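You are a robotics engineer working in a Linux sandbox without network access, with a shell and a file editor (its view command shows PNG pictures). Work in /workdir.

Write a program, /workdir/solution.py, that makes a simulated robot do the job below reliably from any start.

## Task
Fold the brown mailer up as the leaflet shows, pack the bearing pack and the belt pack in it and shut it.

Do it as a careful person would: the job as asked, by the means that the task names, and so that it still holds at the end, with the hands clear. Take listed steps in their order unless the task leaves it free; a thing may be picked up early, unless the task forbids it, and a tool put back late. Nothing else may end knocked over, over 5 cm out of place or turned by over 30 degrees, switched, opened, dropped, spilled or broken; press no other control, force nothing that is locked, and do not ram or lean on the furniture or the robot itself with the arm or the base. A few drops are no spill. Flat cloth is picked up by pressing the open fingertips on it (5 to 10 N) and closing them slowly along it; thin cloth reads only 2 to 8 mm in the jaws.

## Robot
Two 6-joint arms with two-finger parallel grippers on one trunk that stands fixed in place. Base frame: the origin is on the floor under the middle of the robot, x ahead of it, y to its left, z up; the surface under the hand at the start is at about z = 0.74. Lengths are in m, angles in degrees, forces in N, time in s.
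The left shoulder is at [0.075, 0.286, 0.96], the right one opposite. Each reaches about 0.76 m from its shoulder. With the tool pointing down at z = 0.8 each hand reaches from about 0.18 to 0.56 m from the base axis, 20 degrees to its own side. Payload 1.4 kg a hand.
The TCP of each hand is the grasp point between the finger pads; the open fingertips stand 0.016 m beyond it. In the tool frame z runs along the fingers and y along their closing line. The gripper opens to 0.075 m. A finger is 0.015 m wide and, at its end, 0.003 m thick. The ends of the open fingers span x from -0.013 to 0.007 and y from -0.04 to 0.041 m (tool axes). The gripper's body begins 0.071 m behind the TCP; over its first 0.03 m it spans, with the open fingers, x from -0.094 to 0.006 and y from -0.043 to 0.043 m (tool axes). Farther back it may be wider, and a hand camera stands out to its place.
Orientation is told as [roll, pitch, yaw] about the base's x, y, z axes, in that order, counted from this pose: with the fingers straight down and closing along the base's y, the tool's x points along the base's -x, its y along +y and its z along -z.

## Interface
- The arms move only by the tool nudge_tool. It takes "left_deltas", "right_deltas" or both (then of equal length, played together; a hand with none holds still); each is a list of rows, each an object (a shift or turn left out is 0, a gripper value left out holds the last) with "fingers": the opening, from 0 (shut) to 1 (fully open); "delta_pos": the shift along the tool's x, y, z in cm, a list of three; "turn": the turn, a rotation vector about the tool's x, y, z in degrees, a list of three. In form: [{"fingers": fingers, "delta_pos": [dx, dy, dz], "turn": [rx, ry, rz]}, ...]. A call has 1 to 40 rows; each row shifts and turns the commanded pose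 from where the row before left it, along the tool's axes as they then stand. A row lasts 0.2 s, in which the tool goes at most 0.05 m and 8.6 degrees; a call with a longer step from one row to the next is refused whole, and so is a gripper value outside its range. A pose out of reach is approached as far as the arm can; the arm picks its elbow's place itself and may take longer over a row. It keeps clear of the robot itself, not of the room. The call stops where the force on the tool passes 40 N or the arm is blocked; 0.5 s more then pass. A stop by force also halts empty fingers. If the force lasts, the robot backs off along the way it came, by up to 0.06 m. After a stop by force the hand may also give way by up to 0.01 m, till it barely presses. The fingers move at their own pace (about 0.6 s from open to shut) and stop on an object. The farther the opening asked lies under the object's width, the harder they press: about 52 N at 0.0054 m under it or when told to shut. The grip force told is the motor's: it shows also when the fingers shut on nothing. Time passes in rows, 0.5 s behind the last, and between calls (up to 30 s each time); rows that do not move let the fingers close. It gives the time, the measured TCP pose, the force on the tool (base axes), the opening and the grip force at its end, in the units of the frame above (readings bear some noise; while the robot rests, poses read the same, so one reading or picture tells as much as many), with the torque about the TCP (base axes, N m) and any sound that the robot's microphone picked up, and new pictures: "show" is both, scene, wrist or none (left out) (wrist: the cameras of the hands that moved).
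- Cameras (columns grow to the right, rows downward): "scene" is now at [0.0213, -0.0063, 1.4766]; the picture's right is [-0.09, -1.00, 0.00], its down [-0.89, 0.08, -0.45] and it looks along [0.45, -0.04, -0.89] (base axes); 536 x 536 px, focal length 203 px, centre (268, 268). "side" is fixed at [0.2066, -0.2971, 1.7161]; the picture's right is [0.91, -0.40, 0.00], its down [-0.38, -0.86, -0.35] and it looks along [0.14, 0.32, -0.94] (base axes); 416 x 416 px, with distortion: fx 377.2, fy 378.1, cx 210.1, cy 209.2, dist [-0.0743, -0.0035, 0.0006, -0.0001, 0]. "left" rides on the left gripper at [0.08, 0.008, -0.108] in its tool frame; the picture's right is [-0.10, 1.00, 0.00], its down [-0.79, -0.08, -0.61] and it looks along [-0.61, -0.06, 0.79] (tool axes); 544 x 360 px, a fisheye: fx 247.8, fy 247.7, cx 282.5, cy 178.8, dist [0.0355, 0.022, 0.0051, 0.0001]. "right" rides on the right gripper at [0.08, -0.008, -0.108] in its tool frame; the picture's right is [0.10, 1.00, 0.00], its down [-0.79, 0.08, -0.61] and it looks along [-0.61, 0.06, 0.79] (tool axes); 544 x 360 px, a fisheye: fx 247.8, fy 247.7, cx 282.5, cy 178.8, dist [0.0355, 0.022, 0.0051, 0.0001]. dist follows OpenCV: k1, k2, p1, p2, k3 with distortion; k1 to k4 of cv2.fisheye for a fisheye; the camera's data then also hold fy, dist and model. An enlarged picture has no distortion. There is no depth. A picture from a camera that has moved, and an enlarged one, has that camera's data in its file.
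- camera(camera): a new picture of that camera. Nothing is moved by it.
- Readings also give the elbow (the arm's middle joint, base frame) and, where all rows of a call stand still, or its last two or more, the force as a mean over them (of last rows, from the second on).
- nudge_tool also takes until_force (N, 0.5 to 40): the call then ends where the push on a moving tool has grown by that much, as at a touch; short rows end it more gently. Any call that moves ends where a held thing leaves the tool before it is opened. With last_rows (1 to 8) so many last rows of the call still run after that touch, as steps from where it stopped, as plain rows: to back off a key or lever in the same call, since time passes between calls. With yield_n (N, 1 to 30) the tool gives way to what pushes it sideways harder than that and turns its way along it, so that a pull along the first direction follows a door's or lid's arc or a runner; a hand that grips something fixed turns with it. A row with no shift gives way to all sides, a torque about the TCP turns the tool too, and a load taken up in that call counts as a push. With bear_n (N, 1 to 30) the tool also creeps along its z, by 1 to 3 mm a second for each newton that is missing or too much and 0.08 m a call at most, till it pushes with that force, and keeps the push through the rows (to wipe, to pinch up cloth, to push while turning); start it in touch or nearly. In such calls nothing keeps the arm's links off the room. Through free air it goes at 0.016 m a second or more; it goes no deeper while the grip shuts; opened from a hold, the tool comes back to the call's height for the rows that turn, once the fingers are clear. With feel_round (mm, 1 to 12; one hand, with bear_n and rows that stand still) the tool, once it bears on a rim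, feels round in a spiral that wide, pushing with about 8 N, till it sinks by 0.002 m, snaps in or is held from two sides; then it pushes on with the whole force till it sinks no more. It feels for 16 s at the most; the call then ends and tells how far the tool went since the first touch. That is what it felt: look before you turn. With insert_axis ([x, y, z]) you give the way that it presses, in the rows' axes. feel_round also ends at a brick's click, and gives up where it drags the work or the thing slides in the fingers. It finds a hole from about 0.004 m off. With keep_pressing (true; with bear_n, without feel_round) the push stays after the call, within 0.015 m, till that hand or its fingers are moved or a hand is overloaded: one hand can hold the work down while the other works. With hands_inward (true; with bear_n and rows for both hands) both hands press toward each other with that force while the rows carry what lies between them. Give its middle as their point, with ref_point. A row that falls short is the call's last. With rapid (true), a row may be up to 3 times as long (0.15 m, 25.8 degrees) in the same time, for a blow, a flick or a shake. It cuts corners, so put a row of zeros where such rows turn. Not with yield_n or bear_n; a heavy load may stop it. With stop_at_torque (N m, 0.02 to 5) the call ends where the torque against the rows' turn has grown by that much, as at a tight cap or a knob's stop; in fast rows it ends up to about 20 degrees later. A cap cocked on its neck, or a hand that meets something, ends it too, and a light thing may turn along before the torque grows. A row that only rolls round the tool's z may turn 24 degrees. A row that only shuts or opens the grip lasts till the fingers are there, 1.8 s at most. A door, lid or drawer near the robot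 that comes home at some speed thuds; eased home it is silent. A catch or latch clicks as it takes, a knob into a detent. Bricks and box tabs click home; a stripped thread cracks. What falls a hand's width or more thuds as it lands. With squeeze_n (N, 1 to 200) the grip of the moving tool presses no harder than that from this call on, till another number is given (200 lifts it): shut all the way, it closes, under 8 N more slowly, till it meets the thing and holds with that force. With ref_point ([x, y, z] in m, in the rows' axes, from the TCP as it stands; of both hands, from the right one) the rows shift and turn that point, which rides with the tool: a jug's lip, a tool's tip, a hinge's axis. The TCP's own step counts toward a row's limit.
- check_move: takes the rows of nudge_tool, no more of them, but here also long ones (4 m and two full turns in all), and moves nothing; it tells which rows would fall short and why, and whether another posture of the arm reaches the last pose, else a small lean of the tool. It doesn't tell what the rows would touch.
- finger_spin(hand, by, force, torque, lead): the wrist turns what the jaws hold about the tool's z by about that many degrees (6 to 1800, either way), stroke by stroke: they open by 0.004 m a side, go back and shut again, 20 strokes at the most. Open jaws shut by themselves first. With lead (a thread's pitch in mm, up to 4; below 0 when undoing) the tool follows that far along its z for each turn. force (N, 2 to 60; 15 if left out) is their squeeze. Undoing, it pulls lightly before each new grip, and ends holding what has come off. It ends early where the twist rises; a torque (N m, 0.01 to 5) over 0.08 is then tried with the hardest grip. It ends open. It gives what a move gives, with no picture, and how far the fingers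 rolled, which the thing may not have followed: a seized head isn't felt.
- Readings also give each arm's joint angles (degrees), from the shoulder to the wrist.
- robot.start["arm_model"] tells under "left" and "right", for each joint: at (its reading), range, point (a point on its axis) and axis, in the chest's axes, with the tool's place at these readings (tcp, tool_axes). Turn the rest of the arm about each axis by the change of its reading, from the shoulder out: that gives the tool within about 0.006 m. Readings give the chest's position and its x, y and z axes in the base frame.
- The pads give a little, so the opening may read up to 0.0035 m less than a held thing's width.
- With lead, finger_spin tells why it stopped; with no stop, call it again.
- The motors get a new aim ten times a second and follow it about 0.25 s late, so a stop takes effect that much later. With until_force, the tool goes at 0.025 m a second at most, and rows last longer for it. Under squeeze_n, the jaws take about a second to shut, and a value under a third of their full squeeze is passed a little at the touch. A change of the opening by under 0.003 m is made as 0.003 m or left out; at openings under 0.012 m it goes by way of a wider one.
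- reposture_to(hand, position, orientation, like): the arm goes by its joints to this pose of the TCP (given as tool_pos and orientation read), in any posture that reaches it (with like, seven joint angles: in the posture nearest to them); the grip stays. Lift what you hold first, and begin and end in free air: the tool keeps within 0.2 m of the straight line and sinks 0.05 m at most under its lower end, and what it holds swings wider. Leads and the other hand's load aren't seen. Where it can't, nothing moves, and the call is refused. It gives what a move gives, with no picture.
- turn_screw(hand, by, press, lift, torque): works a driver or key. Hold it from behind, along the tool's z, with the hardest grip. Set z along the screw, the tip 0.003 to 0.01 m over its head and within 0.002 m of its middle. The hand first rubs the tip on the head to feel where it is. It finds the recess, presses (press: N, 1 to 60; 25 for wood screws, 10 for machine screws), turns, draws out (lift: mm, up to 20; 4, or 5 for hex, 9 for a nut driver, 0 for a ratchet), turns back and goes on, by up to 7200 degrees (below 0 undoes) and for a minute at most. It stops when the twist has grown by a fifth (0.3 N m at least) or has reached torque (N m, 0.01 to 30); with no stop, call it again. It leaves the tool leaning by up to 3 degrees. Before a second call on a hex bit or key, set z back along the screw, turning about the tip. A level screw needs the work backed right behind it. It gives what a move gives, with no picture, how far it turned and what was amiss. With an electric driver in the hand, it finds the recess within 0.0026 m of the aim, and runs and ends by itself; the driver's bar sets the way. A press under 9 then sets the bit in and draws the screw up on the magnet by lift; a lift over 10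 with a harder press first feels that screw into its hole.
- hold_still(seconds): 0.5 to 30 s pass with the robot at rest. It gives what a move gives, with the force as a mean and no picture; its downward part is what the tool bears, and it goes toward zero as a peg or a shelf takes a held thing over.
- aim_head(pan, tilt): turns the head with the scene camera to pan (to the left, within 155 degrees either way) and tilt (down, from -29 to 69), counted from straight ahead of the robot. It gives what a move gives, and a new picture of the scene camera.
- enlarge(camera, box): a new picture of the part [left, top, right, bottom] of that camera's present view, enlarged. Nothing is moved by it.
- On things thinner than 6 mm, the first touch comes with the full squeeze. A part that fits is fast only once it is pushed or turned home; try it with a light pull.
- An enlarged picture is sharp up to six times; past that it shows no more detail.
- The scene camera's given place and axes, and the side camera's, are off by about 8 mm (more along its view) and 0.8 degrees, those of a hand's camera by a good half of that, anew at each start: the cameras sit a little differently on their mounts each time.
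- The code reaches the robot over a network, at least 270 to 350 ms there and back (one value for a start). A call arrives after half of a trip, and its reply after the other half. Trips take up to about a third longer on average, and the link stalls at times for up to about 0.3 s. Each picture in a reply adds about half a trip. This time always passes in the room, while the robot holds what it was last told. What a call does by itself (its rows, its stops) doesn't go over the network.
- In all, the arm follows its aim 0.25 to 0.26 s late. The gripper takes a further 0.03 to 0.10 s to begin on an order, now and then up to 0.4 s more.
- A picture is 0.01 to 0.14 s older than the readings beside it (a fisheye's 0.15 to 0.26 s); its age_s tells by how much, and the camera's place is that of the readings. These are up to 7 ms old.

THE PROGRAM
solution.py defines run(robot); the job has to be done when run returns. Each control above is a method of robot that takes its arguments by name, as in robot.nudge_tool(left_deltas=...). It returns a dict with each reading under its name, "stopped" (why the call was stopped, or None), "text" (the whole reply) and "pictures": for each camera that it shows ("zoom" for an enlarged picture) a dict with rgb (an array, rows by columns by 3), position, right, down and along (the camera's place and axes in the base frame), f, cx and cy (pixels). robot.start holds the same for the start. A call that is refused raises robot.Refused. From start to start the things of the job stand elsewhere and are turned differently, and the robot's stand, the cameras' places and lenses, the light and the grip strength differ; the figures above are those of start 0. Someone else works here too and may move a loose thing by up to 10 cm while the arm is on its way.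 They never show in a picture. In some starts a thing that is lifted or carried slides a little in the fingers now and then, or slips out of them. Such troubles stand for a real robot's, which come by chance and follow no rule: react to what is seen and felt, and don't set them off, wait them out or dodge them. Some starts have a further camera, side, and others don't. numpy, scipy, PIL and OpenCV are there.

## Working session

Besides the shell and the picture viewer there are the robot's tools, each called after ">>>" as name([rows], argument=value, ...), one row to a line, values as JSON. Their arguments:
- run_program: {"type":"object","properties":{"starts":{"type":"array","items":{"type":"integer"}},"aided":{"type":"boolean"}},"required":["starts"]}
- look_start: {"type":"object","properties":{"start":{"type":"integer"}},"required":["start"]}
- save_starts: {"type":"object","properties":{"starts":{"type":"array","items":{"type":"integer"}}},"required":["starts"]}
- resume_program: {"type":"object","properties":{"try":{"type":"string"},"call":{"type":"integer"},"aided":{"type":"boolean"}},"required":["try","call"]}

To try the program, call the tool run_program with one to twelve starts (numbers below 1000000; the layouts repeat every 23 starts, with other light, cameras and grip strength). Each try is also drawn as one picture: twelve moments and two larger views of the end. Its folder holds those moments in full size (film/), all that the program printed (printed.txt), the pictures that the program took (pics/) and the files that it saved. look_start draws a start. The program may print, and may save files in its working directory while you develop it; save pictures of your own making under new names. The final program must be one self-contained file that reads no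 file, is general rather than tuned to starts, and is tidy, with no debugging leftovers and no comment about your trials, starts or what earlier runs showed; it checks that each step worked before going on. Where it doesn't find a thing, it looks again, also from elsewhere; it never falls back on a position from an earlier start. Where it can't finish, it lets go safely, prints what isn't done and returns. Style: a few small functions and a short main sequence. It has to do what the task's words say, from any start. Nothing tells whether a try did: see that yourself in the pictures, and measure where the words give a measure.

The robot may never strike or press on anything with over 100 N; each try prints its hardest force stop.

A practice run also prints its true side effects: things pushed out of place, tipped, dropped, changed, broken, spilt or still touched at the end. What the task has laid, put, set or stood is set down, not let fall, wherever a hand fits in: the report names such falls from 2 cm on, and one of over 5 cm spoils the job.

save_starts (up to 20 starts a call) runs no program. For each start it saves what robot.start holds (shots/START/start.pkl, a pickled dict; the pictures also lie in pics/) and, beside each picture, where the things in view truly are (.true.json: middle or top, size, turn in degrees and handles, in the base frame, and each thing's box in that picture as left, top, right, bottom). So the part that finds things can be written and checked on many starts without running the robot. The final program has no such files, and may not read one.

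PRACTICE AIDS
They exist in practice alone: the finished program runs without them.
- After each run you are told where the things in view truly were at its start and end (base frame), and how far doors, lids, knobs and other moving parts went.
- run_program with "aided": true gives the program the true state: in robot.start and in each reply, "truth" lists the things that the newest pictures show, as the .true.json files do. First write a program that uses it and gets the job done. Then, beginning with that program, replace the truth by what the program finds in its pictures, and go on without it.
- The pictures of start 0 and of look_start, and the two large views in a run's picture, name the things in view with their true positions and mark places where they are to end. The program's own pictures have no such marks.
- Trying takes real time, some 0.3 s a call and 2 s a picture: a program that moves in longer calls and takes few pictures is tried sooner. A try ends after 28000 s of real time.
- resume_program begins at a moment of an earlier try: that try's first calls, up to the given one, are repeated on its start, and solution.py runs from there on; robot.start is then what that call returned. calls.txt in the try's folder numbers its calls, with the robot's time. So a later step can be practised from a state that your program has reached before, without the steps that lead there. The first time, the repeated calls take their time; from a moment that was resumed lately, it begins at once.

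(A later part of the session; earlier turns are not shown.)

```bash
cd /workdir; ls; ls dev; wc -l dev/*.py
```

```text
dev
pics
runs
shots
solution.py
start0
e1.py
e2.py
e3.py
kin.py
lib0.py
lib1.py
model.py
sheet.py
   21 dev/e1.py
   24 dev/e2.py
   21 dev/e3.py
   29 dev/kin.py
   98 dev/lib0.py
   90 dev/lib1.py
   28 dev/model.py
   16 dev/sheet.py
  327 total
```

```bash
cd /workdir; cat dev/lib0.py dev/kin.py dev/lib1.py
```

```text
import numpy as np, cv2, time, pickle
from scipy.spatial.transform import Rotation as Rot
np.set_printoptions(precision=4, suppress=True, linewidth=200)
R0 = np.diag([-1.0, 1.0, -1.0])
def rpy2R(o): return Rot.from_euler('xyz', o, degrees=True).as_matrix() @ R0
def R2rpy(R): return Rot.from_matrix(R @ R0.T).as_euler('xyz', degrees=True)
def pose(r, h): return np.array(r[h + '_tool_pos']), rpy2R(r[h + '_orientation'])
def unit(v): v=np.array(v,float); return v/np.linalg.norm(v)
def frame(z, x):
    z=unit(z); x=np.array(x,float); x=unit(x-z*(x@z)); return np.c_[x,np.cross(z,x),z]
def rows_to(p, R, q, S, step=0.04, ang=8.0, fingers=None, n=None):
    rv = Rot.from_matrix(R.T @ S).as_rotvec()
    n = n or max(1, int(np.ceil(max(np.linalg.norm(q - p) / step, np.degrees(np.linalg.norm(rv)) / ang))))
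    rows = []
    for i in range(n):
        Ri = R @ Rot.from_rotvec(rv * i / n).as_matrix()
        row = {'delta_pos': (Ri.T @ (q - p) / n * 100).tolist(), 'turn': np.degrees(rv / n).tolist()}
        if fingers is not None: row['fingers'] = fingers
        rows.append(row)
    return rows
def project(c, P):
    d=np.atleast_2d(P)-c['position']; z=d@c['along']
    return np.c_[c['cx']+c['f']*(d@c['right'])/z, c['cy']+c['f']*(d@c['down'])/z]
DOWN=np.array([0,0,-1.0])
def Rz(a): return Rot.from_euler('z',a,degrees=True).as_matrix()
def rot(ax,a): return Rot.from_rotvec(unit(ax)*np.radians(a)).as_matrix()
LOG=open('log.txt','w')
def log(*a): print(*a,file=LOG,flush=True)
class Dev:
    def __init__(s, robot):
        s.robot=robot; s.r=robot.start
        s.cmd={h:pose(s.r,h) for h in ('left','right')}
        s.cam=s.r['pictures'].get('scene')
        s.truth={}
        s.upd(s.r)
    def upd(s,r):
        if 'left_tool_pos' in r: s.r=r
        t=r.get('truth')
        if t:
            if isinstance(t,dict): t=t['things']
            for e in t: s.truth[e['name'].replace('brown mailer ','')]=e
            s.last=[e['name'].replace('brown mailer ','') for e in t]
    def box(s):
        m=s.truth['brown mailer']; s.c=np.array(m['centre']); s.c[2]=0.74; s.B=Rz(m['yaw'])
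    def P(s,x,y,z): return s.c+s.B@np.array([x,y,z])/1000
    def F(s,z,x): return s.B@frame(z,x)
    def tip(s,h):
        p,R=pose(s.r,h); return p+0.016*R[:,2]
    def loc(s,p): return s.B.T@(p-s.c)*1000
    def path(s,h,wps,fingers=None,step=0.04,ang=8,tail=0,**kw):
        p,R=s.cmd[h]; rows=[]; ends=[]
        for t,S in wps:
            S=R if S is None else S
            q=np.array(t)-0.016*S[:,2]
            rr=rows_to(p,R,q,S,fingers=fingers,step=step,ang=ang); rows+=rr
            p,R=q,S
        rows+=[{}]*tail
        for k in range(0,len(rows),40):
            part=rows[k:k+40]
            r=s.robot.nudge_tool(**{h+'_deltas':part},**kw); s.upd(r)
            p,R=s.cmd[h]; n=len(part)
            if r['stopped']:
                import re
                m=re.search(r'row (\d+)',r['stopped']); n=int(m.group(1)) if m else n
            for row in part[:n]:
                d=R@np.array(row.get('delta_pos',[0,0,0]))/100
                p=p+d; R=R@Rot.from_rotvec(np.radians(row.get('turn',[0,0,0]))).as_matrix()
            if r['stopped'] and np.linalg.norm(d)>0:
                u=unit(d); p=p+u*((pose(r,h)[0]-p)@u)
            s.cmd[h]=(p,R)
            if r['stopped']: break
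        s.rep(h)
        return r
    def ctip(s,h): return s.cmd[h][0]+0.016*s.cmd[h][1][:,2]
    def rep(s,h):
        r=s.r; e=Rot.from_matrix(pose(r,h)[1]@s.cmd[h][1].T).as_rotvec(degrees=True)
        log(f"{r['t']:.0f} {h[0]} cmd",s.loc(s.ctip(h)).round(1),'tip',s.loc(s.tip(h)).round(1),'rot',e.round(1),'F',(s.B.T@r[h+'_force']).round(1),'open',r[h+'_opening'],(r['stopped'] or '')[:90], [l for l in r['text'].split('\n') if 'sound' in l or 'short' in l or 'heard' in l] or '')
    def go(s,h,t,S=None,**kw): return s.path(h,[(t,S)],**kw)
    def by(s,h,d,S=None,**kw): return s.go(h,s.ctip(h)+s.B@np.array(d)/1000,S,**kw)
    def settle(s,h,t,S=None,n=3,tol=0.0015,**kw):
        s.go(h,t,S,**kw)
        for i in range(n):
            e=t-s.tip(h)
            if np.linalg.norm(e)<tol: break
            s.go(h,s.ctip(h)+e)
    def touch(s,h,d=30,f=4):
        return s.by(h,[0,0,-d],until_force=f)
    def shot(s,at=None,half=60,cam='scene'):
        if s.cam is None: s.cam=s.robot.camera(camera='scene')['pictures']['scene']
        c=project(s.cam,s.c if at is None else at)[0]
        r=s.robot.enlarge(camera='scene',box=[int(c[0]-half),int(c[1]-half),int(c[0]+half),int(c[1]+half)]); s.upd(r); s.angles()
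        return r['pictures']['zoom']
    def look(s,cam):
        r=s.robot.camera(camera=cam); s.upd(r); s.angles(); return r['pictures'][cam]
    def angles(s):
        if not s.truth: return
        m=s.truth.get('brown mailer')
        log('   TRUTH',s.loc(np.array(m['centre'])).round(0),m['yaw'],m['tilt'],{k:s.truth[k]['now'] for k in s.last if abs(s.truth[k].get('now',0))>0.5})
SIDE={'left':1,'right':-1}
LIM=np.radians([[-148,173],[-88,118],[2,175],[-88,88],[2,178],[-118,118]])
UP,FORE,BEND,L4,TZ,TX=0.264,0.2523,np.radians(13.76),0.074,0.1663,0.044
def fk(h,q):
    """tool pose and Jacobian"""
    sd=SIDE[h]; b=np.array([0.06,0.3*sd,0.96]); a=-sd*q[0]
    e=np.array([np.cos(a),np.sin(a),0]); n=np.array([-e[1],e[0],0]); z=np.array([0,0,1.])
    d=lambda t: np.sin(t)*e+np.cos(t)*z
    s=b+0.02*e; el=s+UP*d(q[1]); j4=el+FORE*d(q[1]+q[2]-BEND); t=q[1]+q[2]+q[3]; w=j4+L4*d(t)
    a5=-sd*d(t+np.pi/2)*1.0
    R=np.c_[d(t+np.pi/2),n,d(t)]
    R=Rot.from_rotvec(a5*(q[4]-np.pi/2)).as_matrix()@R
    a6=-sd*R[:,2]
    R=Rot.from_rotvec(a6*q[5]).as_matrix()@R
    p=w+TZ*R[:,2]+TX*R[:,0]
    ax=np.array([-sd*z,n,n,n,a5,a6]); pts=np.array([b,s,el,j4,w,w])
    return p,R,np.vstack([np.cross(ax,p-pts).T,ax.T])
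def ik(h,p,R):
    sd=SIDE[h]; w=p-TZ*R[:,2]-TX*R[:,0]-np.array([0.06,0.3*sd,0.96])
    a=np.arctan2(w[1],w[0]); e=np.array([np.cos(a),np.sin(a),0]); n=np.array([-e[1],e[0],0])
    t=np.arctan2(R[:,2]@e,R[2,2])%(2*np.pi)
    q5=np.pi/2+sd*np.arcsin(np.clip(R[:,2]@n,-1,1))
    x0=np.cos(t)*e-np.sin(t)*np.array([0,0,1.])
    q6=-sd*np.arctan2(np.cross(x0,R[:,0])@R[:,2],x0@R[:,0])
    r=np.hypot(w[0],w[1])-0.02-L4*np.sin(t); z=w[2]-L4*np.cos(t)
    c=(r*r+z*z-UP**2-FORE**2)/(2*UP*FORE)
    if abs(c)>1: return np.full(6,np.nan)
    el=np.arccos(c); q2=np.arctan2(r,z)-np.arctan2(FORE*np.sin(el),UP+FORE*c)
    return np.array([-sd*a,q2,el+BEND,t-q2-el-BEND,q5,q6])
import re
KP=np.array([60,60,50,10,10,10.])
FRIC=np.radians([0.15,1.3,0.85,0.7,0.8,0.72])
TIP=0.016
def tipfk(h,q):
    p,R,J=fk(h,q); J=J.copy(); J[:3]+=np.cross(J[3:].T,TIP*R[:,2]).T
    return p+TIP*R[:,2],R,J
def tipik(h,t,R): return ik(h,t-TIP*R[:,2],R)
class D2(Dev):
    def __init__(s,robot):
        Dev.__init__(s,robot)
        s.des={h:(s.tip(h),pose(s.r,h)[1],np.zeros(3)) for h in SIDE}
        s.off={h:np.zeros(6) for h in SIDE}
        s.fp={h:FRIC.copy() for h in SIDE}; s.fn={h:-FRIC.copy() for h in SIDE}
    def q(s,h): return ik(h,*pose(s.r,h))
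    def plan(s,h,wps,step,ang):
        t,R,F=s.des[h]; out=[]
        for w in wps:
            t2=np.array(w[0]) if w[0] is not None else t; R2=w[1] if len(w)>1 and w[1] is not None else R
            F2=np.array(w[2],float) if len(w)>2 and w[2] is not None else np.zeros(3)
            rv=Rot.from_matrix(R.T@R2).as_rotvec()
            n=max(1,int(np.ceil(max(np.linalg.norm(t2-t)/step,np.degrees(np.linalg.norm(rv))/ang,np.linalg.norm(F2-F)/3))))
            for i in range(1,n+1):
                u=i/n; out.append((t+(t2-t)*u,R@Rot.from_rotvec(rv*u).as_matrix(),F+(F2-F)*u,w[3] if len(w)>3 else None))
            t,R,F=t2,R2,F2
        return out
    def move(s,step=0.03,ang=5.5,tail=1,learn=False,quiet=False,opts={},**hands):
        plans={h:s.plan(h,w,step,ang) for h,w in hands.items()}
        n=max(len(p) for p in plans.values())+tail
        rows={};states={};moved={}
        for h,pl in plans.items():
            pl+= [pl[-1]]*(n-len(pl)); a=s.q(h); off=s.off[h].copy(); p,R=s.cmd[h]; rows[h]=[];states[h]=[]; run=np.zeros(6)
            for t,S,F,f in pl:
                q=tipik(h,t,S)
                if not (np.all(q>LIM[:,0]+0.03) and np.all(q<LIM[:,1]-0.03)): raise ValueError(f'unreachable {h} {s.loc(t)} {np.degrees(q)}')
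                dq=q-a; go=np.abs(dq)>np.radians(0.12)
                off=np.where(go,np.where(dq>0,s.fp[h],s.fn[h]),off); a=np.where(go,q,a)
                run=np.where(go,np.where(run*dq>0,run+dq,dq),run)
                p2,R2,_=fk(h,q+off+tipfk(h,q)[2][:3].T@F/KP)
                dp=R.T@(p2-p); rv=Rot.from_matrix(R.T@R2).as_rotvec()
                k=max(1,np.linalg.norm(dp)/0.049,np.linalg.norm(rv)/np.radians(8.5)); dp/=k; rv/=k
                row={'delta_pos':(dp*100).tolist(),'turn':np.degrees(rv).tolist()}
                if f is not None: row['fingers']=f
                p=p+R@dp; R=R@Rot.from_rotvec(rv).as_matrix()
                rows[h].append(row); states[h].append(((p,R),(t,S,F),off.copy()))
            moved[h]=run
        for k in range(0,n,40):
            r=s.robot.nudge_tool(**{h+'_deltas':rows[h][k:k+40] for h in rows},**opts); s.upd(r)
            i=min(n,k+40)-1
            if r['stopped']:
                m=re.search(r'row (\d+)',r['stopped']); i=k+int(m.group(1))-1 if m else i
            for h in rows:
                prev=states[h][i-1][0][0] if i else s.cmd[h][0]
                s.cmd[h],s.des[h],s.off[h]=states[h][i]
                if r['stopped']:
                    p,R=s.cmd[h]; d=p-prev
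                    if np.linalg.norm(d)>1e-6: u=unit(d); s.cmd[h]=(p+u*((pose(r,h)[0]-p)@u),R)
                    s.des[h]=(s.tip(h),s.des[h][1],np.zeros(3)); s.off[h]=np.clip(ik(h,*s.cmd[h])-s.q(h),s.fn[h],s.fp[h])
            if r['stopped']: break
        for h in rows:
            if learn and not r['stopped']:
                e=ik(h,*s.cmd[h])-s.q(h); big=np.abs(moved[h])>np.radians(1.5)
                s.fp[h]+=0.5*(e-s.fp[h])*(big&(moved[h]>0)); s.fn[h]+=0.5*(e-s.fn[h])*(big&(moved[h]<0))
            if not quiet: s.rep2(h)
        return r
    def rep2(s,h):
        r=s.r; e=Rot.from_matrix(pose(r,h)[1]@s.des[h][1].T).as_rotvec(degrees=True)
        extra=[l for l in r['text'].split('\n') if 'sound' in l or 'short' in l or 'heard' in l or 'click' in l]
        log(f"{r['t']:.0f} {h[0]} des",s.loc(s.des[h][0]).round(1),'err',(s.B.T@(s.tip(h)-s.des[h][0])*1000).round(1),'rot',(s.B.T@e).round(1),'F',(s.B.T@r[h+'_force']).round(1),'o',r[h+'_opening'],(r['stopped'] or '')[:40],extra or '')
    def to(s,h,t,S=None,F=None,f=None,**kw):
        return s.move(**{h:[(t,S,None if F is None else s.B@np.array(F,float),f)]},**kw)
    def fly(s,h,t,S=None,f=None,n=2,tol=0.002):
        s.to(h,t,S,f=f,learn=True,tail=2)
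        for i in range(n):
            if np.linalg.norm(s.tip(h)-t)<tol: break
            s.to(h,t,S)
    def land(s,h,z=-10):
        t=s.des[h][0].copy(); t[2]=0.74+z/1000
        s.to(h,t,step=0.01); t[2]=s.tip(h)[2]; return t
    def V(s,*a): return s.B@np.array(a,float)
    def hold(s,h,x,y,S,f=0.8,F=20):
        s.move(**{h:[(s.P(x,y,60),S,None,f),(s.P(x,y,15),)]},quiet=True,learn=True)
        t=s.land(h); s.to(h,t,F=[0,0,-F])
    def catch(s,h,x,y,dx,dy,S,N=8,gap=14):
        """edge at (x,y); push direction (dx,dy)"""
        P=lambda k,z: s.P(x+dx*k,y+dy*k,z)
        s.move(**{h:[(P(-gap-5,50),S,None,0),(P(-gap,15),)]},quiet=True,learn=True)
        s.move(**{h:[(P(-gap,-10),)]},quiet=True,step=0.01); z=s.loc(s.tip(h))[2]
        s.move(**{h:[(P(-gap,z),None,s.V(0,0,-2)),(P(0,z),None,s.V(3*dx,3*dy,-2)),(P(2,z),None,s.V(N*dx,N*dy,-2))]},step=0.005)
        return z
```

```bash
cd /workdir; cat dev/e3.py dev/model.py dev/sheet.py; cat /tmp/k.py
```

```text
def run(robot):
    d=D2(robot); d.box(); V=d.V; P=d.P
    d.hold('left',-40,0,d.F([0.5,0,-1],[0,-1,0]),f=0)
    R=d.F([-0.14,0,-1],[0,-1,0])
    z=d.catch('right',208,0,-1,0,R)
    def arc(a0,a1):
        w=[]
        for a in np.radians(np.arange(a0,a1+1,6)):
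            w.append((P(149+57*np.cos(a),0,z+58*np.sin(a)),None,V(-8*np.cos(a)-4*np.sin(a),0,-8*np.sin(a)+4*np.cos(a)*min(1,a*3))))
        d.move(right=w,step=0.01); d.look('right')
    arc(6,60)
    d.move(right=[(P(190,0,70),),(P(230,0,70),),(P(230,0,30),)]); d.look('right')
    R=d.F([-0.7,0,-1],[0,-1,0])
    d.move(right=[(P(225,0,6),R),(P(190,0,6),R)]); d.look('right')
    for x,zz in [(180,25),(160,35),(140,40),(120,45),(100,45),(80,45),(60,40)]:
        d.to('right',P(x,0,zz),R,step=0.01); d.look('right')
        if x in (140,100,60): d.shot(P(100,0,0),60)
        d.to('right',P(190,0,6),step=0.02,quiet=True); d.look('right')
    robot.hold_still(seconds=20)
    d.look('right')
    d.shot(d.P(100,0,0),60)
def mirrored(half): return half+[(-x,y) for x,y in half[::-1]]
def flip(pts,sx=1,sy=1): return [(sx*x,sy*y) for x,y in pts]
EAR=[(85,54.5),(129.5,55),(133,58.5),(133,91),(110,106),(85,107.5)]
WING=[(77,113),(82,113),(89,116),(103,126),(115.5,140),(126,156),(126,189),(77,206)]
PANELS={'floor':(None,None,None,mirrored([(88.2,-52.5),(88.2,52.5)])),
 'front':('floor',(0,-52.5),(-1,0),mirrored([(85,-52.5),(85,-110),(10.5,-110),(7.5,-102.5),(0.1,-99.5)])),
 'back':('floor',(0,52.5),(1,0),mirrored([(85,52.5),(85,110.5)])),
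 'lid':('back',(0,110.5),(1,0),mirrored([(77,110.5),(77,212.2)])),
 'tuck':('lid',(0,212.2),(1,0),mirrored([(72.5,212.2),(72.5,243),(70,253),(62,262),(52,264.5)]))}
for s,n in ((1,'R'),(-1,'L')):
    PANELS.update({'fear'+n:('front',(85*s,0),(0,-s),flip(EAR,s,-1)),'bear'+n:('back',(85*s,0),(0,-s),flip(EAR,s)),
     'wing'+n:('lid',(77*s,0),(0,-s),flip(WING,s)),
     'outer'+n:('floor',(88.2*s,0),(0,-s),flip([(88.2,-53.5),(146.3,-53.5),(146.3,53.5),(88.2,53.5)],s)),
     'top'+n:('outer'+n,(146.3*s,0),(0,-s),flip([(146.3,-49.5),(153.1,-49.5),(153.1,49.5),(146.3,49.5)],s)),
     'inner'+n:('top'+n,(153.1*s,0),(0,-s),flip([(153.1,-49.5),(208.5,-46.5),(208.5,46.5),(153.1,49.5)],s))})
def panel_frames(ang):
    T={}
    for k,(par,piv,ax,_) in PANELS.items():
        if par is None: T[k]=(np.eye(3),np.zeros(3)); continue
        R,t=T[par]; Q=rot([*ax,0],ang.get(k,0)); c=np.array([*piv,1.5])
        T[k]=(R@Q,R@(c-Q@c)+t)
    return T
def cam_project(c,P):
    d=np.asarray(P)-c['position']; x,y,z=d@c['right'],d@c['down'],d@c['along']
    if c.get('model')=='fisheye':
        r=np.hypot(x,y)+1e-12; t=np.arctan2(r,z); k=t*np.polyval([*c['dist'][::-1],1],t*t)/r
    else: k=1/z
    return np.stack([c['cx']+c['f']*x*k,c['cy']+c.get('fy',c['f'])*y*k],-1)
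import sys,glob,os,numpy as np
from PIL import Image,ImageDraw
run=sorted(glob.glob('/workdir/runs/*'))[-1] if sys.argv[1]=='-' else glob.glob(f'/workdir/runs/{sys.argv[1]}*')[0]
pat=sys.argv[2] if len(sys.argv)>2 else ''
fs=sorted(f for f in glob.glob(run+'/pics/*.png') if any(p in os.path.basename(f) for p in pat.split(',')) and not os.path.basename(f).startswith('000'))
if len(sys.argv)>3: fs=eval('fs['+sys.argv[3]+']')
cols=int(sys.argv[4]) if len(sys.argv)>4 else 3
w=int(sys.argv[5]) if len(sys.argv)>5 else 480
ims=[Image.open(f).convert('RGB') for f in fs]
ims=[i.resize((w,int(i.height*w/i.width)),Image.LANCZOS) for i in ims]
hs=[max(i.height for i in ims[k:k+cols]) for k in range(0,len(ims),cols)]
W=Image.new('RGB',(cols*w,sum(hs)))
for k,(f,i) in enumerate(zip(fs,ims)):
    a=np.array(i)/255.; i=Image.fromarray((np.clip(a*1.25,0,1)**0.75*255).astype('uint8'))
    ImageDraw.Draw(i).text((3,3),os.path.basename(f),fill=(255,255,0)); W.paste(i,((k%cols)*w,sum(hs[:k//cols])))
W.save('/tmp/a.png'); print(run,len(fs))
import os; os.chdir('/tmp')
for f in ('lib0','kin','model'): exec(open(f'/workdir/dev/{f}.py').read())
from scipy.optimize import least_squares
from scipy.ndimage import map_coordinates, gaussian_filter
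# outline samples
m=np.zeros((2000,2000),'uint8')
for k,v in PANELS.items(): cv2.fillPoly(m,[np.round((np.array(v[3])+[250,150])*4).astype('int32')],1)
m=cv2.morphologyEx(m,cv2.MORPH_CLOSE,np.ones((17,17),'uint8'))
ct=max(cv2.findContours(m,cv2.RETR_EXTERNAL,cv2.CHAIN_APPROX_NONE)[0],key=len)[:,0]/4-[250,150]
tan=np.roll(ct,-8,0)-np.roll(ct,8,0); tan/=np.linalg.norm(tan,axis=1)[:,None]
O=ct[::12]; N=np.c_[-tan[::12,1],tan[::12,0]]
if m[tuple(((O+N*2+[250,150])*4).astype(int)[:,::-1].T)].mean()>0.5: N=-N
def moved(c,x):
    Q=Rot.from_rotvec(x[3:]).as_matrix(); c=dict(c); c['position']=c['position']+x[:3]
    for k in ('right','down','along'): c[k]=Q@c[k]
    return c
def pnp(c,cen,B):
    im=gaussian_filter(c['rgb'].astype(float),(0.6,0.6,0)); S=im.sum(-1)+10; ch=(im[...,0]-im[...,1])/S
    W=lambda p,z: cen+np.c_[p,np.zeros(len(p))+z]@B.T/1000
    x=np.zeros(6)
    for rng in (30,20,10,5,3,3):
        cc=moved(c,x); z=np.where((np.c_[N,0*N[:,0]]@B.T*(cc['position']-W(O,0))).sum(1)>0,0.5,3.0)
        u=cam_project(cc,W(O,z)); t=cam_project(cc,W(O+np.c_[-N[:,1],N[:,0]]*0.5,z))-u; n=np.c_[t[:,1],-t[:,0]]; n/=np.linalg.norm(n,axis=1)[:,None]
        n*=np.sign((n*(cam_project(cc,W(O+N,z))-u)).sum(1))[:,None]
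        s=np.arange(-rng-3,rng+3.1,0.5); pts=u[:,None]+n[:,None]*s[:,None]-0.5
        v=map_coordinates(ch,[pts[...,1],pts[...,0]],order=1,cval=np.nan)
        g=np.nan_to_num(np.where((v[:,:-12]>0.07)&(v[:,:-12]<0.2)&(v[:,12:]<-0.02),v[:,4:-8]-v[:,8:-4],0))
        i=g.argmax(1); ok=g.max(1)>0.03; tgt=u+n*s[6:-6][i][:,None]
        f=lambda x: np.r_[((cam_project(moved(c,x),W(O,z))-tgt)*n).sum(1)[ok],x[:3]/0.02,x[3:]/0.1]
        x=least_squares(f,x,loss='cauchy',f_scale=max(0.7,rng/5)).x
    r=f(x)[:-6]
    return x,ok.sum(),np.median(abs(r)),moved(c,x)
res={}
for s in (21,18):
    D,Z,T=pickle.load(open(f'/workdir/runs/007_start{s}/data.pkl','rb'))
    mm=T['brown mailer']; cen=np.array(mm['centre']); cen[2]=0.74
    # yaw from pivots
    a=np.array(T['right inner wall']['centre'])-np.array(T['left inner wall']['centre']); B=Rz(np.degrees(np.arctan2(a[1],a[0])))
    x,n,r,_=pnp(Z[0],cen,B); print('scene',(x[:3]*1000).round(1),np.degrees(x[3:]).round(2),n,r)
    for d in D:
        if d['pic'] is None: continue
        c=d['pic']; x,n,r,cc=pnp(c,cen,B); p,R=d['meas']; tip=p+0.016*R[:,2]
        tt=cc['position']+Rot.from_rotvec(x[3:]).apply(tip-c['position'])
        print(s,d['h'][0],d['tag'],'cam',(x[:3]*1000).round(1),np.degrees(x[3:]).round(1),'tip',((tt-tip)*1000).round(1),n,round(r,2))
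        res.setdefault((s,d['h']),[]).append((d,x,n,r,cc))
pickle.dump(res,open('/tmp/pnp.pkl','wb'))
```

View /workdir/start0/pics/000_scene.png

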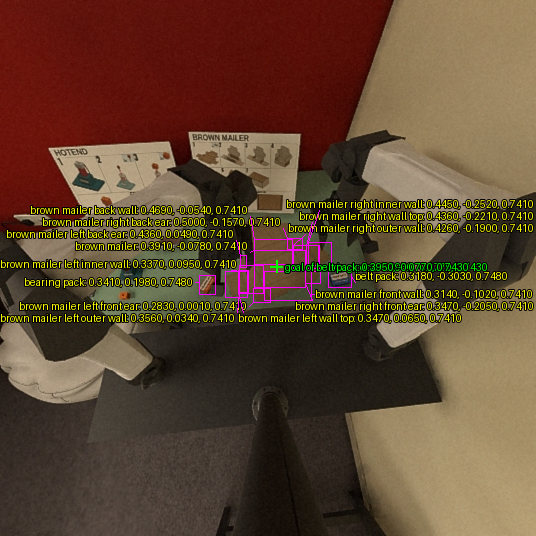

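```bash
cd /workdir; ls runs; ls runs/014*/ runs/014*/pics runs/014*/film; ls pics; cat shots/21/pics/000_scene.true.json | python3 -c "
import json,sys
d=json.load(sys.stdin)
print(type(d))
for e in (d['things'] if isinstance(d,dict) else d): print(e)
"
```

```text
003_start4
004_start6
005_start20
006_start21
007_start18
007_start21
008_start21
009_start21
010_start21
011_start21
012_start21
013_start21
014_start21
runs/014_start21/:
calls.txt
film
film.png
log.txt
pics
printed.txt
solution.py

runs/014_start21/film:
00_0s.png
01_7s.png
02_14s.png
03_20s.png
04_26s.png
05_31s.png
06_42s.png
07_48s.png
08_55s.png
09_63s.png
10_88s.png
11_89s.png

runs/014_start21/pics:
000_left.json
000_left.png
000_right.json
000_right.png
000_scene.json
000_scene.png
000_side.json
000_side.png
010_right.json
010_right.png
013_right.json
013_right.png
015_right.json
015_right.png
018_right.json
018_right.png
020_right.json
020_right.png
022_right.json
022_right.png
025_right.json
025_right.png
027_right.json
027_right.png
029_zoom.json
029_zoom.png
031_right.json
031_right.png
034_right.json
034_right.png
036_right.json
036_right.png
039_right.json
039_right.png
040_zoom.json
040_zoom.png
042_right.json
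042_right.png
045_right.json
045_right.png
047_right.json
047_right.png
050_right.json
050_right.png
051_zoom.json
051_zoom.png
053_right.json
053_right.png
056_right.json
056_right.png
057_zoom.json
057_zoom.png
<class 'dict'>
{'name': 'brown mailer', 'centre': [0.459, 0.015, 0.741], 'size': [0.176, 0.105, 0.003], 'yaw': -99.0, 'tilt': 0, 'foot_top_z': [0.74, 0.743], 'box': [229, 263, 279, 292]}
{'name': 'bearing pack', 'centre': [0.484, 0.314, 0.748], 'size': [0.064, 0.038, 0.017], 'yaw': -34.0, 'tilt': 0, 'foot_top_z': [0.74, 0.757], 'box': [164, 265, 181, 284]}
{'name': 'brown mailer inside', 'top': [0.463, 0.014, 0.743], 'size': [0.132, 0.078], 'yaw': -99.0}
{'name': 'belt pack', 'centre': [0.551, -0.329, 0.748], 'size': [0.07, 0.048, 0.017], 'yaw': 99.0, 'tilt': 0, 'foot_top_z': [0.74, 0.757], 'box': [335, 246, 351, 259]}
{'name': 'brown mailer left front ear', 'centre': [0.398, 0.134, 0.741], 'handles': [[0.404, 0.151, 0.741]], 'moves': 'turns', 'axis': [0.99, -0.16, 0.0], 'pivot': [0.392, 0.112, 0.741], 'now': -0.0, 'shut_open': [90.0, 0.0], 'box': [214, 287, 229, 301]}
{'name': 'brown mailer front wall', 'centre': [0.379, 0.028, 0.741], 'moves': 'turns', 'axis': [0.16, 0.99, 0.0], 'pivot': [0.408, 0.023, 0.741], 'now': 0.0, 'shut_open': [90.0, 0.0], 'box': [226, 287, 276, 307]}
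{'name': 'brown mailer right front ear', 'centre': [0.363, -0.079, 0.741], 'handles': [[0.364, -0.097, 0.741]], 'moves': 'turns', 'axis': [-0.99, 0.16, 0.0], 'pivot': [0.365, -0.056, 0.741], 'now': -0.0, 'shut_open': [90.0, 0.0], 'box': [275, 293, 289, 307]}
{'name': 'brown mailer left outer wall', 'centre': [0.478, 0.131, 0.741], 'moves': 'turns', 'axis': [0.99, -0.16, 0.0], 'pivot': [0.474, 0.102, 0.741], 'now': -0.0, 'shut_open': [90.0, 0.0], 'box': [213, 262, 226, 288]}
{'name': 'brown mailer left wall top', 'centre': [0.484, 0.163, 0.741], 'moves': 'turns', 'axis': [0.99, -0.16, 0.0], 'pivot': [0.483, 0.159, 0.741], 'now': 0.0, 'shut_open': [90.0, 0.0]}
{'name': 'brown mailer left inner wall', 'centre': [0.489, 0.194, 0.741], 'handles': [[0.492, 0.214, 0.741]], 'moves': 'turns', 'axis': [0.99, -0.16, 0.0], 'pivot': [0.484, 0.166, 0.741], 'now': 0.0, 'shut_open': [90.0, 0.0], 'box': [198, 273, 214, 285]}
{'name': 'brown mailer right wall top', 'centre': [0.435, -0.133, 0.741], 'moves': 'turns', 'axis': [-0.99, 0.16, 0.0], 'pivot': [0.436, -0.13, 0.741], 'now': 0.0, 'shut_open': [90.0, 0.0], 'box': [293, 270, 296, 293]}
{'name': 'brown mailer right inner wall', 'centre': [0.43, -0.165, 0.741], 'handles': [[0.427, -0.185, 0.741]], 'moves': 'turns', 'axis': [-0.99, 0.16, 0.0], 'pivot': [0.435, -0.136, 0.741], 'now': 0.0, 'shut_open': [90.0, 0.0], 'box': [295, 270, 312, 294]}
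{'name': 'brown mailer right outer wall', 'centre': [0.44, -0.101, 0.741], 'moves': 'turns', 'axis': [-0.99, 0.16, 0.0], 'pivot': [0.445, -0.072, 0.741], 'now': -0.0, 'shut_open': [90.0, 0.0], 'box': [277, 267, 295, 294]}
{'name': 'brown mailer left back ear', 'centre': [0.556, 0.108, 0.741], 'handles': [[0.555, 0.126, 0.741]], 'moves': 'turns', 'axis': [0.99, -0.16, 0.0], 'pivot': [0.554, 0.085, 0.741], 'now': 0.0, 'shut_open': [90.0, 0.0]}
{'name': 'brown mailer right back ear', 'centre': [0.521, -0.105, 0.741], 'handles': [[0.514, -0.121, 0.741]], 'moves': 'turns', 'axis': [-0.99, 0.16, 0.0], 'pivot': [0.527, -0.082, 0.741], 'now': 0.0, 'shut_open': [90.0, 0.0], 'box': [279, 256, 283, 268]}
{'name': 'brown mailer back wall', 'centre': [0.54, 0.002, 0.741], 'moves': 'turns', 'axis': [-0.16, -0.99, 0.0], 'pivot': [0.511, 0.006, 0.741], 'now': -0.0, 'shut_open': [90.0, 0.0], 'box': [235, 251, 280, 268]}
```

```bash
cd /workdir; ls -R pics | head -30; ls runs/00[3-7]*/pics | head -120
```

```text
pics:
runs/003_start4/pics:
000_left.json
000_left.png
000_right.json
000_right.png
000_scene.json
000_scene.png
000_side.json
000_side.png
001_zoom.json
001_zoom.png
002_zoom.json
002_zoom.png
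003_zoom.json
003_zoom.png
004_zoom.json
004_zoom.png
005_zoom.json
005_zoom.png

runs/004_start6/pics:
000_left.json
000_left.png
000_right.json
000_right.png
000_scene.json
000_scene.png
000_side.json
000_side.png

runs/005_start20/pics:
000_left.json
000_left.png
000_right.json
000_right.png
000_scene.json
000_scene.png
000_side.json
000_side.png
002_zoom.json
002_zoom.png
006_zoom.json
006_zoom.png
010_zoom.json
010_zoom.png
014_zoom.json
014_zoom.png
018_zoom.json
018_zoom.png
022_zoom.json
022_zoom.png
024_zoom.json
024_zoom.png

runs/006_start21/pics:
000_left.json
000_left.png
000_right.json
000_right.png
000_scene.json
000_scene.png
000_side.json
000_side.png
017_zoom.json
017_zoom.png
028_zoom.json
028_zoom.png
030_right.json
030_right.png
032_right.json
032_right.png
035_right.json
035_right.png
037_right.json
037_right.png
039_right.json
039_right.png
041_right.json
041_right.png
043_zoom.json
043_zoom.png

runs/007_start18/pics:
000_left.json
000_left.png
000_right.json
000_right.png
000_scene.json
000_scene.png
000_side.json
000_side.png
003_zoom.json
003_zoom.png
004_zoom.json
004_zoom.png
005_zoom.json
005_zoom.png
007_zoom.json
007_zoom.png
008_zoom.json
008_zoom.png
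010_left.json
010_left.png
015_left.json
015_left.png
019_left.json
019_left.png
022_left.json
022_left.png
027_left.json
027_left.png
030_left.json
030_left.png
033_left.json
033_left.png
038_left.json
038_left.png
041_left.json
041_left.png
044_left.json
```

View /workdir/runs/014_start21/film.png

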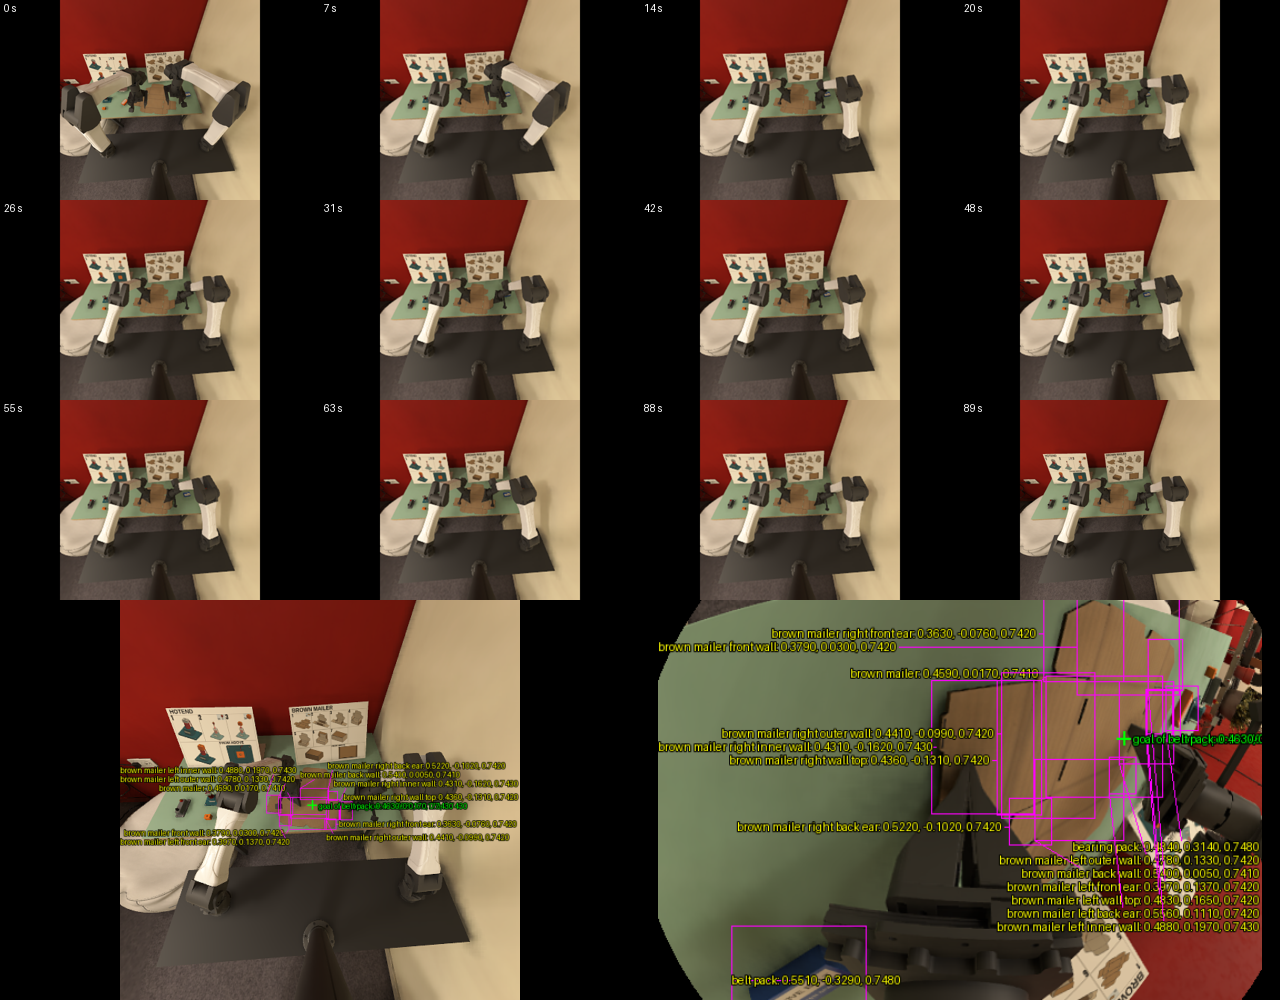

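```bash
cd /workdir; python3 dev/sheet.py 003 zoom : 3 530; cat runs/014_start21/log.txt | head -70
```

```text
/workdir/runs/003_start4 5
5 l des [-40.   0. -10.] err [ 2.  -0.4 12.7] rot [-0.1 -0.7  0. ] F [-0.5  0.1  6.3] o 0.0  
7 l des [-40.    0.    2.7] err [-0.2 -1.8 -4.8] rot [ 0.1 -0.1 -0.1] F [-0.6 -3.5 21.3] o 0.0  
14 r des [206.    0.   -1.8] err [ 0.5 -0.1  1. ] rot [-0.2 -0.2  0.1] F [13.3 -7.8  4.2] o 0.0  
17 r des [177.5  -0.   48.4] err [-13.4   0.9   5.8] rot [0.5 2.1 0.1] F [ 5.4 -0.1  5.2] o 0.0  
   TRUTH [-2.  1.  1.] -99.0 0 {'right inner wall': 82.1, 'left outer wall': 0.9, 'right wall top': 6.7}
20 r des [230.  -0.  30.] err [-1.4 -3.  -3.5] rot [-0.7  0.6 -0. ] F [-0.2  0.2  2.9] o 0.0  
   TRUTH [-2.  1.  1.] -99.0 0 {'right inner wall': 41.3, 'left outer wall': 0.9}
23 r des [190.  -0.   6.] err [ 4.2  1.5 -3.7] rot [ 0.6 -1.5 -0. ] F [ 0.5 -6.7  4.1] o 0.0  
   TRUTH [-2.  1.  1.] -99.0 0 {'right inner wall': 41.3, 'left outer wall': 0.9}
26 r des [180.   0.  25.] err [ 5.1 -0.5 -4.9] rot [-0.2 -0.8 -0.5] F [ 0.8 -0.5 -4.1] o 0.0  
   TRUTH [-2.  1.  1.] -99.0 0 {'right inner wall': 41.3, 'right wall top': 0.6, 'left outer wall': 0.9, 'right outer wall': 1.3}
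   TRUTH [-2.  1.  1.] -99.0 0 {'right inner wall': 41.3, 'right wall top': 0.8, 'left outer wall': 0.9, 'right outer wall': 0.9}
30 r des [160.  -0.  35.] err [ 3.2 -2.3 -5.4] rot [-0.8 -0.3 -0.5] F [ 2.  -0.3 -4.2] o 0.0  
   TRUTH [-2.  1.  1.] -99.0 0 {'right inner wall': 55.7, 'right wall top': 3.9, 'left outer wall': 0.9, 'right outer wall': 5.2}
   TRUTH [-2.  1.  1.] -99.0 0 {'right inner wall': 41.3, 'right wall top': 1.3, 'left outer wall': 0.9, 'right outer wall': 0.9}
36 r des [140.  -0.  40.] err [ 9.3 -1.4 -7.7] rot [-1.  -1.5 -0.6] F [ 3.8 -0.7 -4.5] o 0.0  
   TRUTH [-2.  1.  1.] -99.0 0 {'right inner wall': 73.1, 'right wall top': 7.9, 'right outer wall': 8.3, 'left outer wall': 0.9}
   TRUTH [-2.  1.  1.] -99.0 0 {'right inner wall': 73.1, 'right wall top': 7.9, 'right outer wall': 8.4, 'left outer wall': 0.9}
   TRUTH [-2.  1.  1.] -99.0 0 {'right inner wall': 41.3, 'right wall top': 1.3, 'left outer wall': 0.9, 'right outer wall': 0.9}
42 r des [120.  -0.  45.] err [10.6 -2.7 -7.4] rot [-1.  -1.9 -0.8] F [ 4.   0.3 -4.3] o 0.0  
   TRUTH [-2.  1.  1.] -99.0 0 {'right inner wall': 102.5, 'right wall top': 12.1, 'right outer wall': 10.5, 'left outer wall': 0.9}
   TRUTH [-2.  1.  1.] -99.0 0 {'right inner wall': 53.1, 'right wall top': 1.4, 'left outer wall': 0.9, 'right outer wall': 0.8}
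48 r des [100.  -0.  45.] err [ 8.1 -1.9 -7.6] rot [-0.9 -1.6 -0.6] F [ 2.7 -0.1 -3.5] o 0.0  
   TRUTH [-2.  1.  1.] -99.0 0 {'right inner wall': 128.3, 'right outer wall': 6.7, 'right wall top': 9.2, 'left outer wall': 0.9}
   TRUTH [-2.  1.  1.] -99.0 0 {'right inner wall': 128.3, 'right outer wall': 5.9, 'right wall top': 9.2, 'left outer wall': 0.9}
   TRUTH [-2.  1.  1.] -99.0 0 {'right inner wall': 69.2, 'right wall top': 1.4, 'left outer wall': 0.9}
55 r des [80. -0. 45.] err [ 3.8 -3.7 -6.4] rot [-0.5 -0.7 -0.1] F [ 2.7 -7.3  0.4] o 0.0  
   TRUTH [-2.  1.  1.] -99.0 0 {'right inner wall': 71.9, 'left outer wall': 0.9}
   TRUTH [-2.  1.  1.] -99.0 0 {'right inner wall': 13.7, 'right wall top': -4.0, 'left outer wall': 0.9}
63 r des [60. -0. 40.] err [ 0.4 -1.1 -0.2] rot [-0.2  0.4 -0.2] F [ 5.1 -7.4  2.1] o 0.0  
   TRUTH [-2.  1.  1.] -99.0 0 {'left outer wall': 0.9, 'right wall top': -1.5, 'right inner wall': 37.8}
   TRUTH [-2.  1.  1.] -99.0 0 {'left outer wall': 0.9, 'right wall top': -1.5, 'right inner wall': 37.8}
   TRUTH [-2.  1.  1.] -99.0 0 {'right inner wall': 8.9, 'right wall top': -3.5, 'left outer wall': 0.9}
   TRUTH [-2. -0.  1.] -99.0 0 {'right inner wall': 6.8, 'right wall top': -3.5, 'left outer wall': 0.9}
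   TRUTH [-2. -0.  1.] -99.0 0 {'right inner wall': 6.8, 'right wall top': -3.5, 'left outer wall': 0.9}
```

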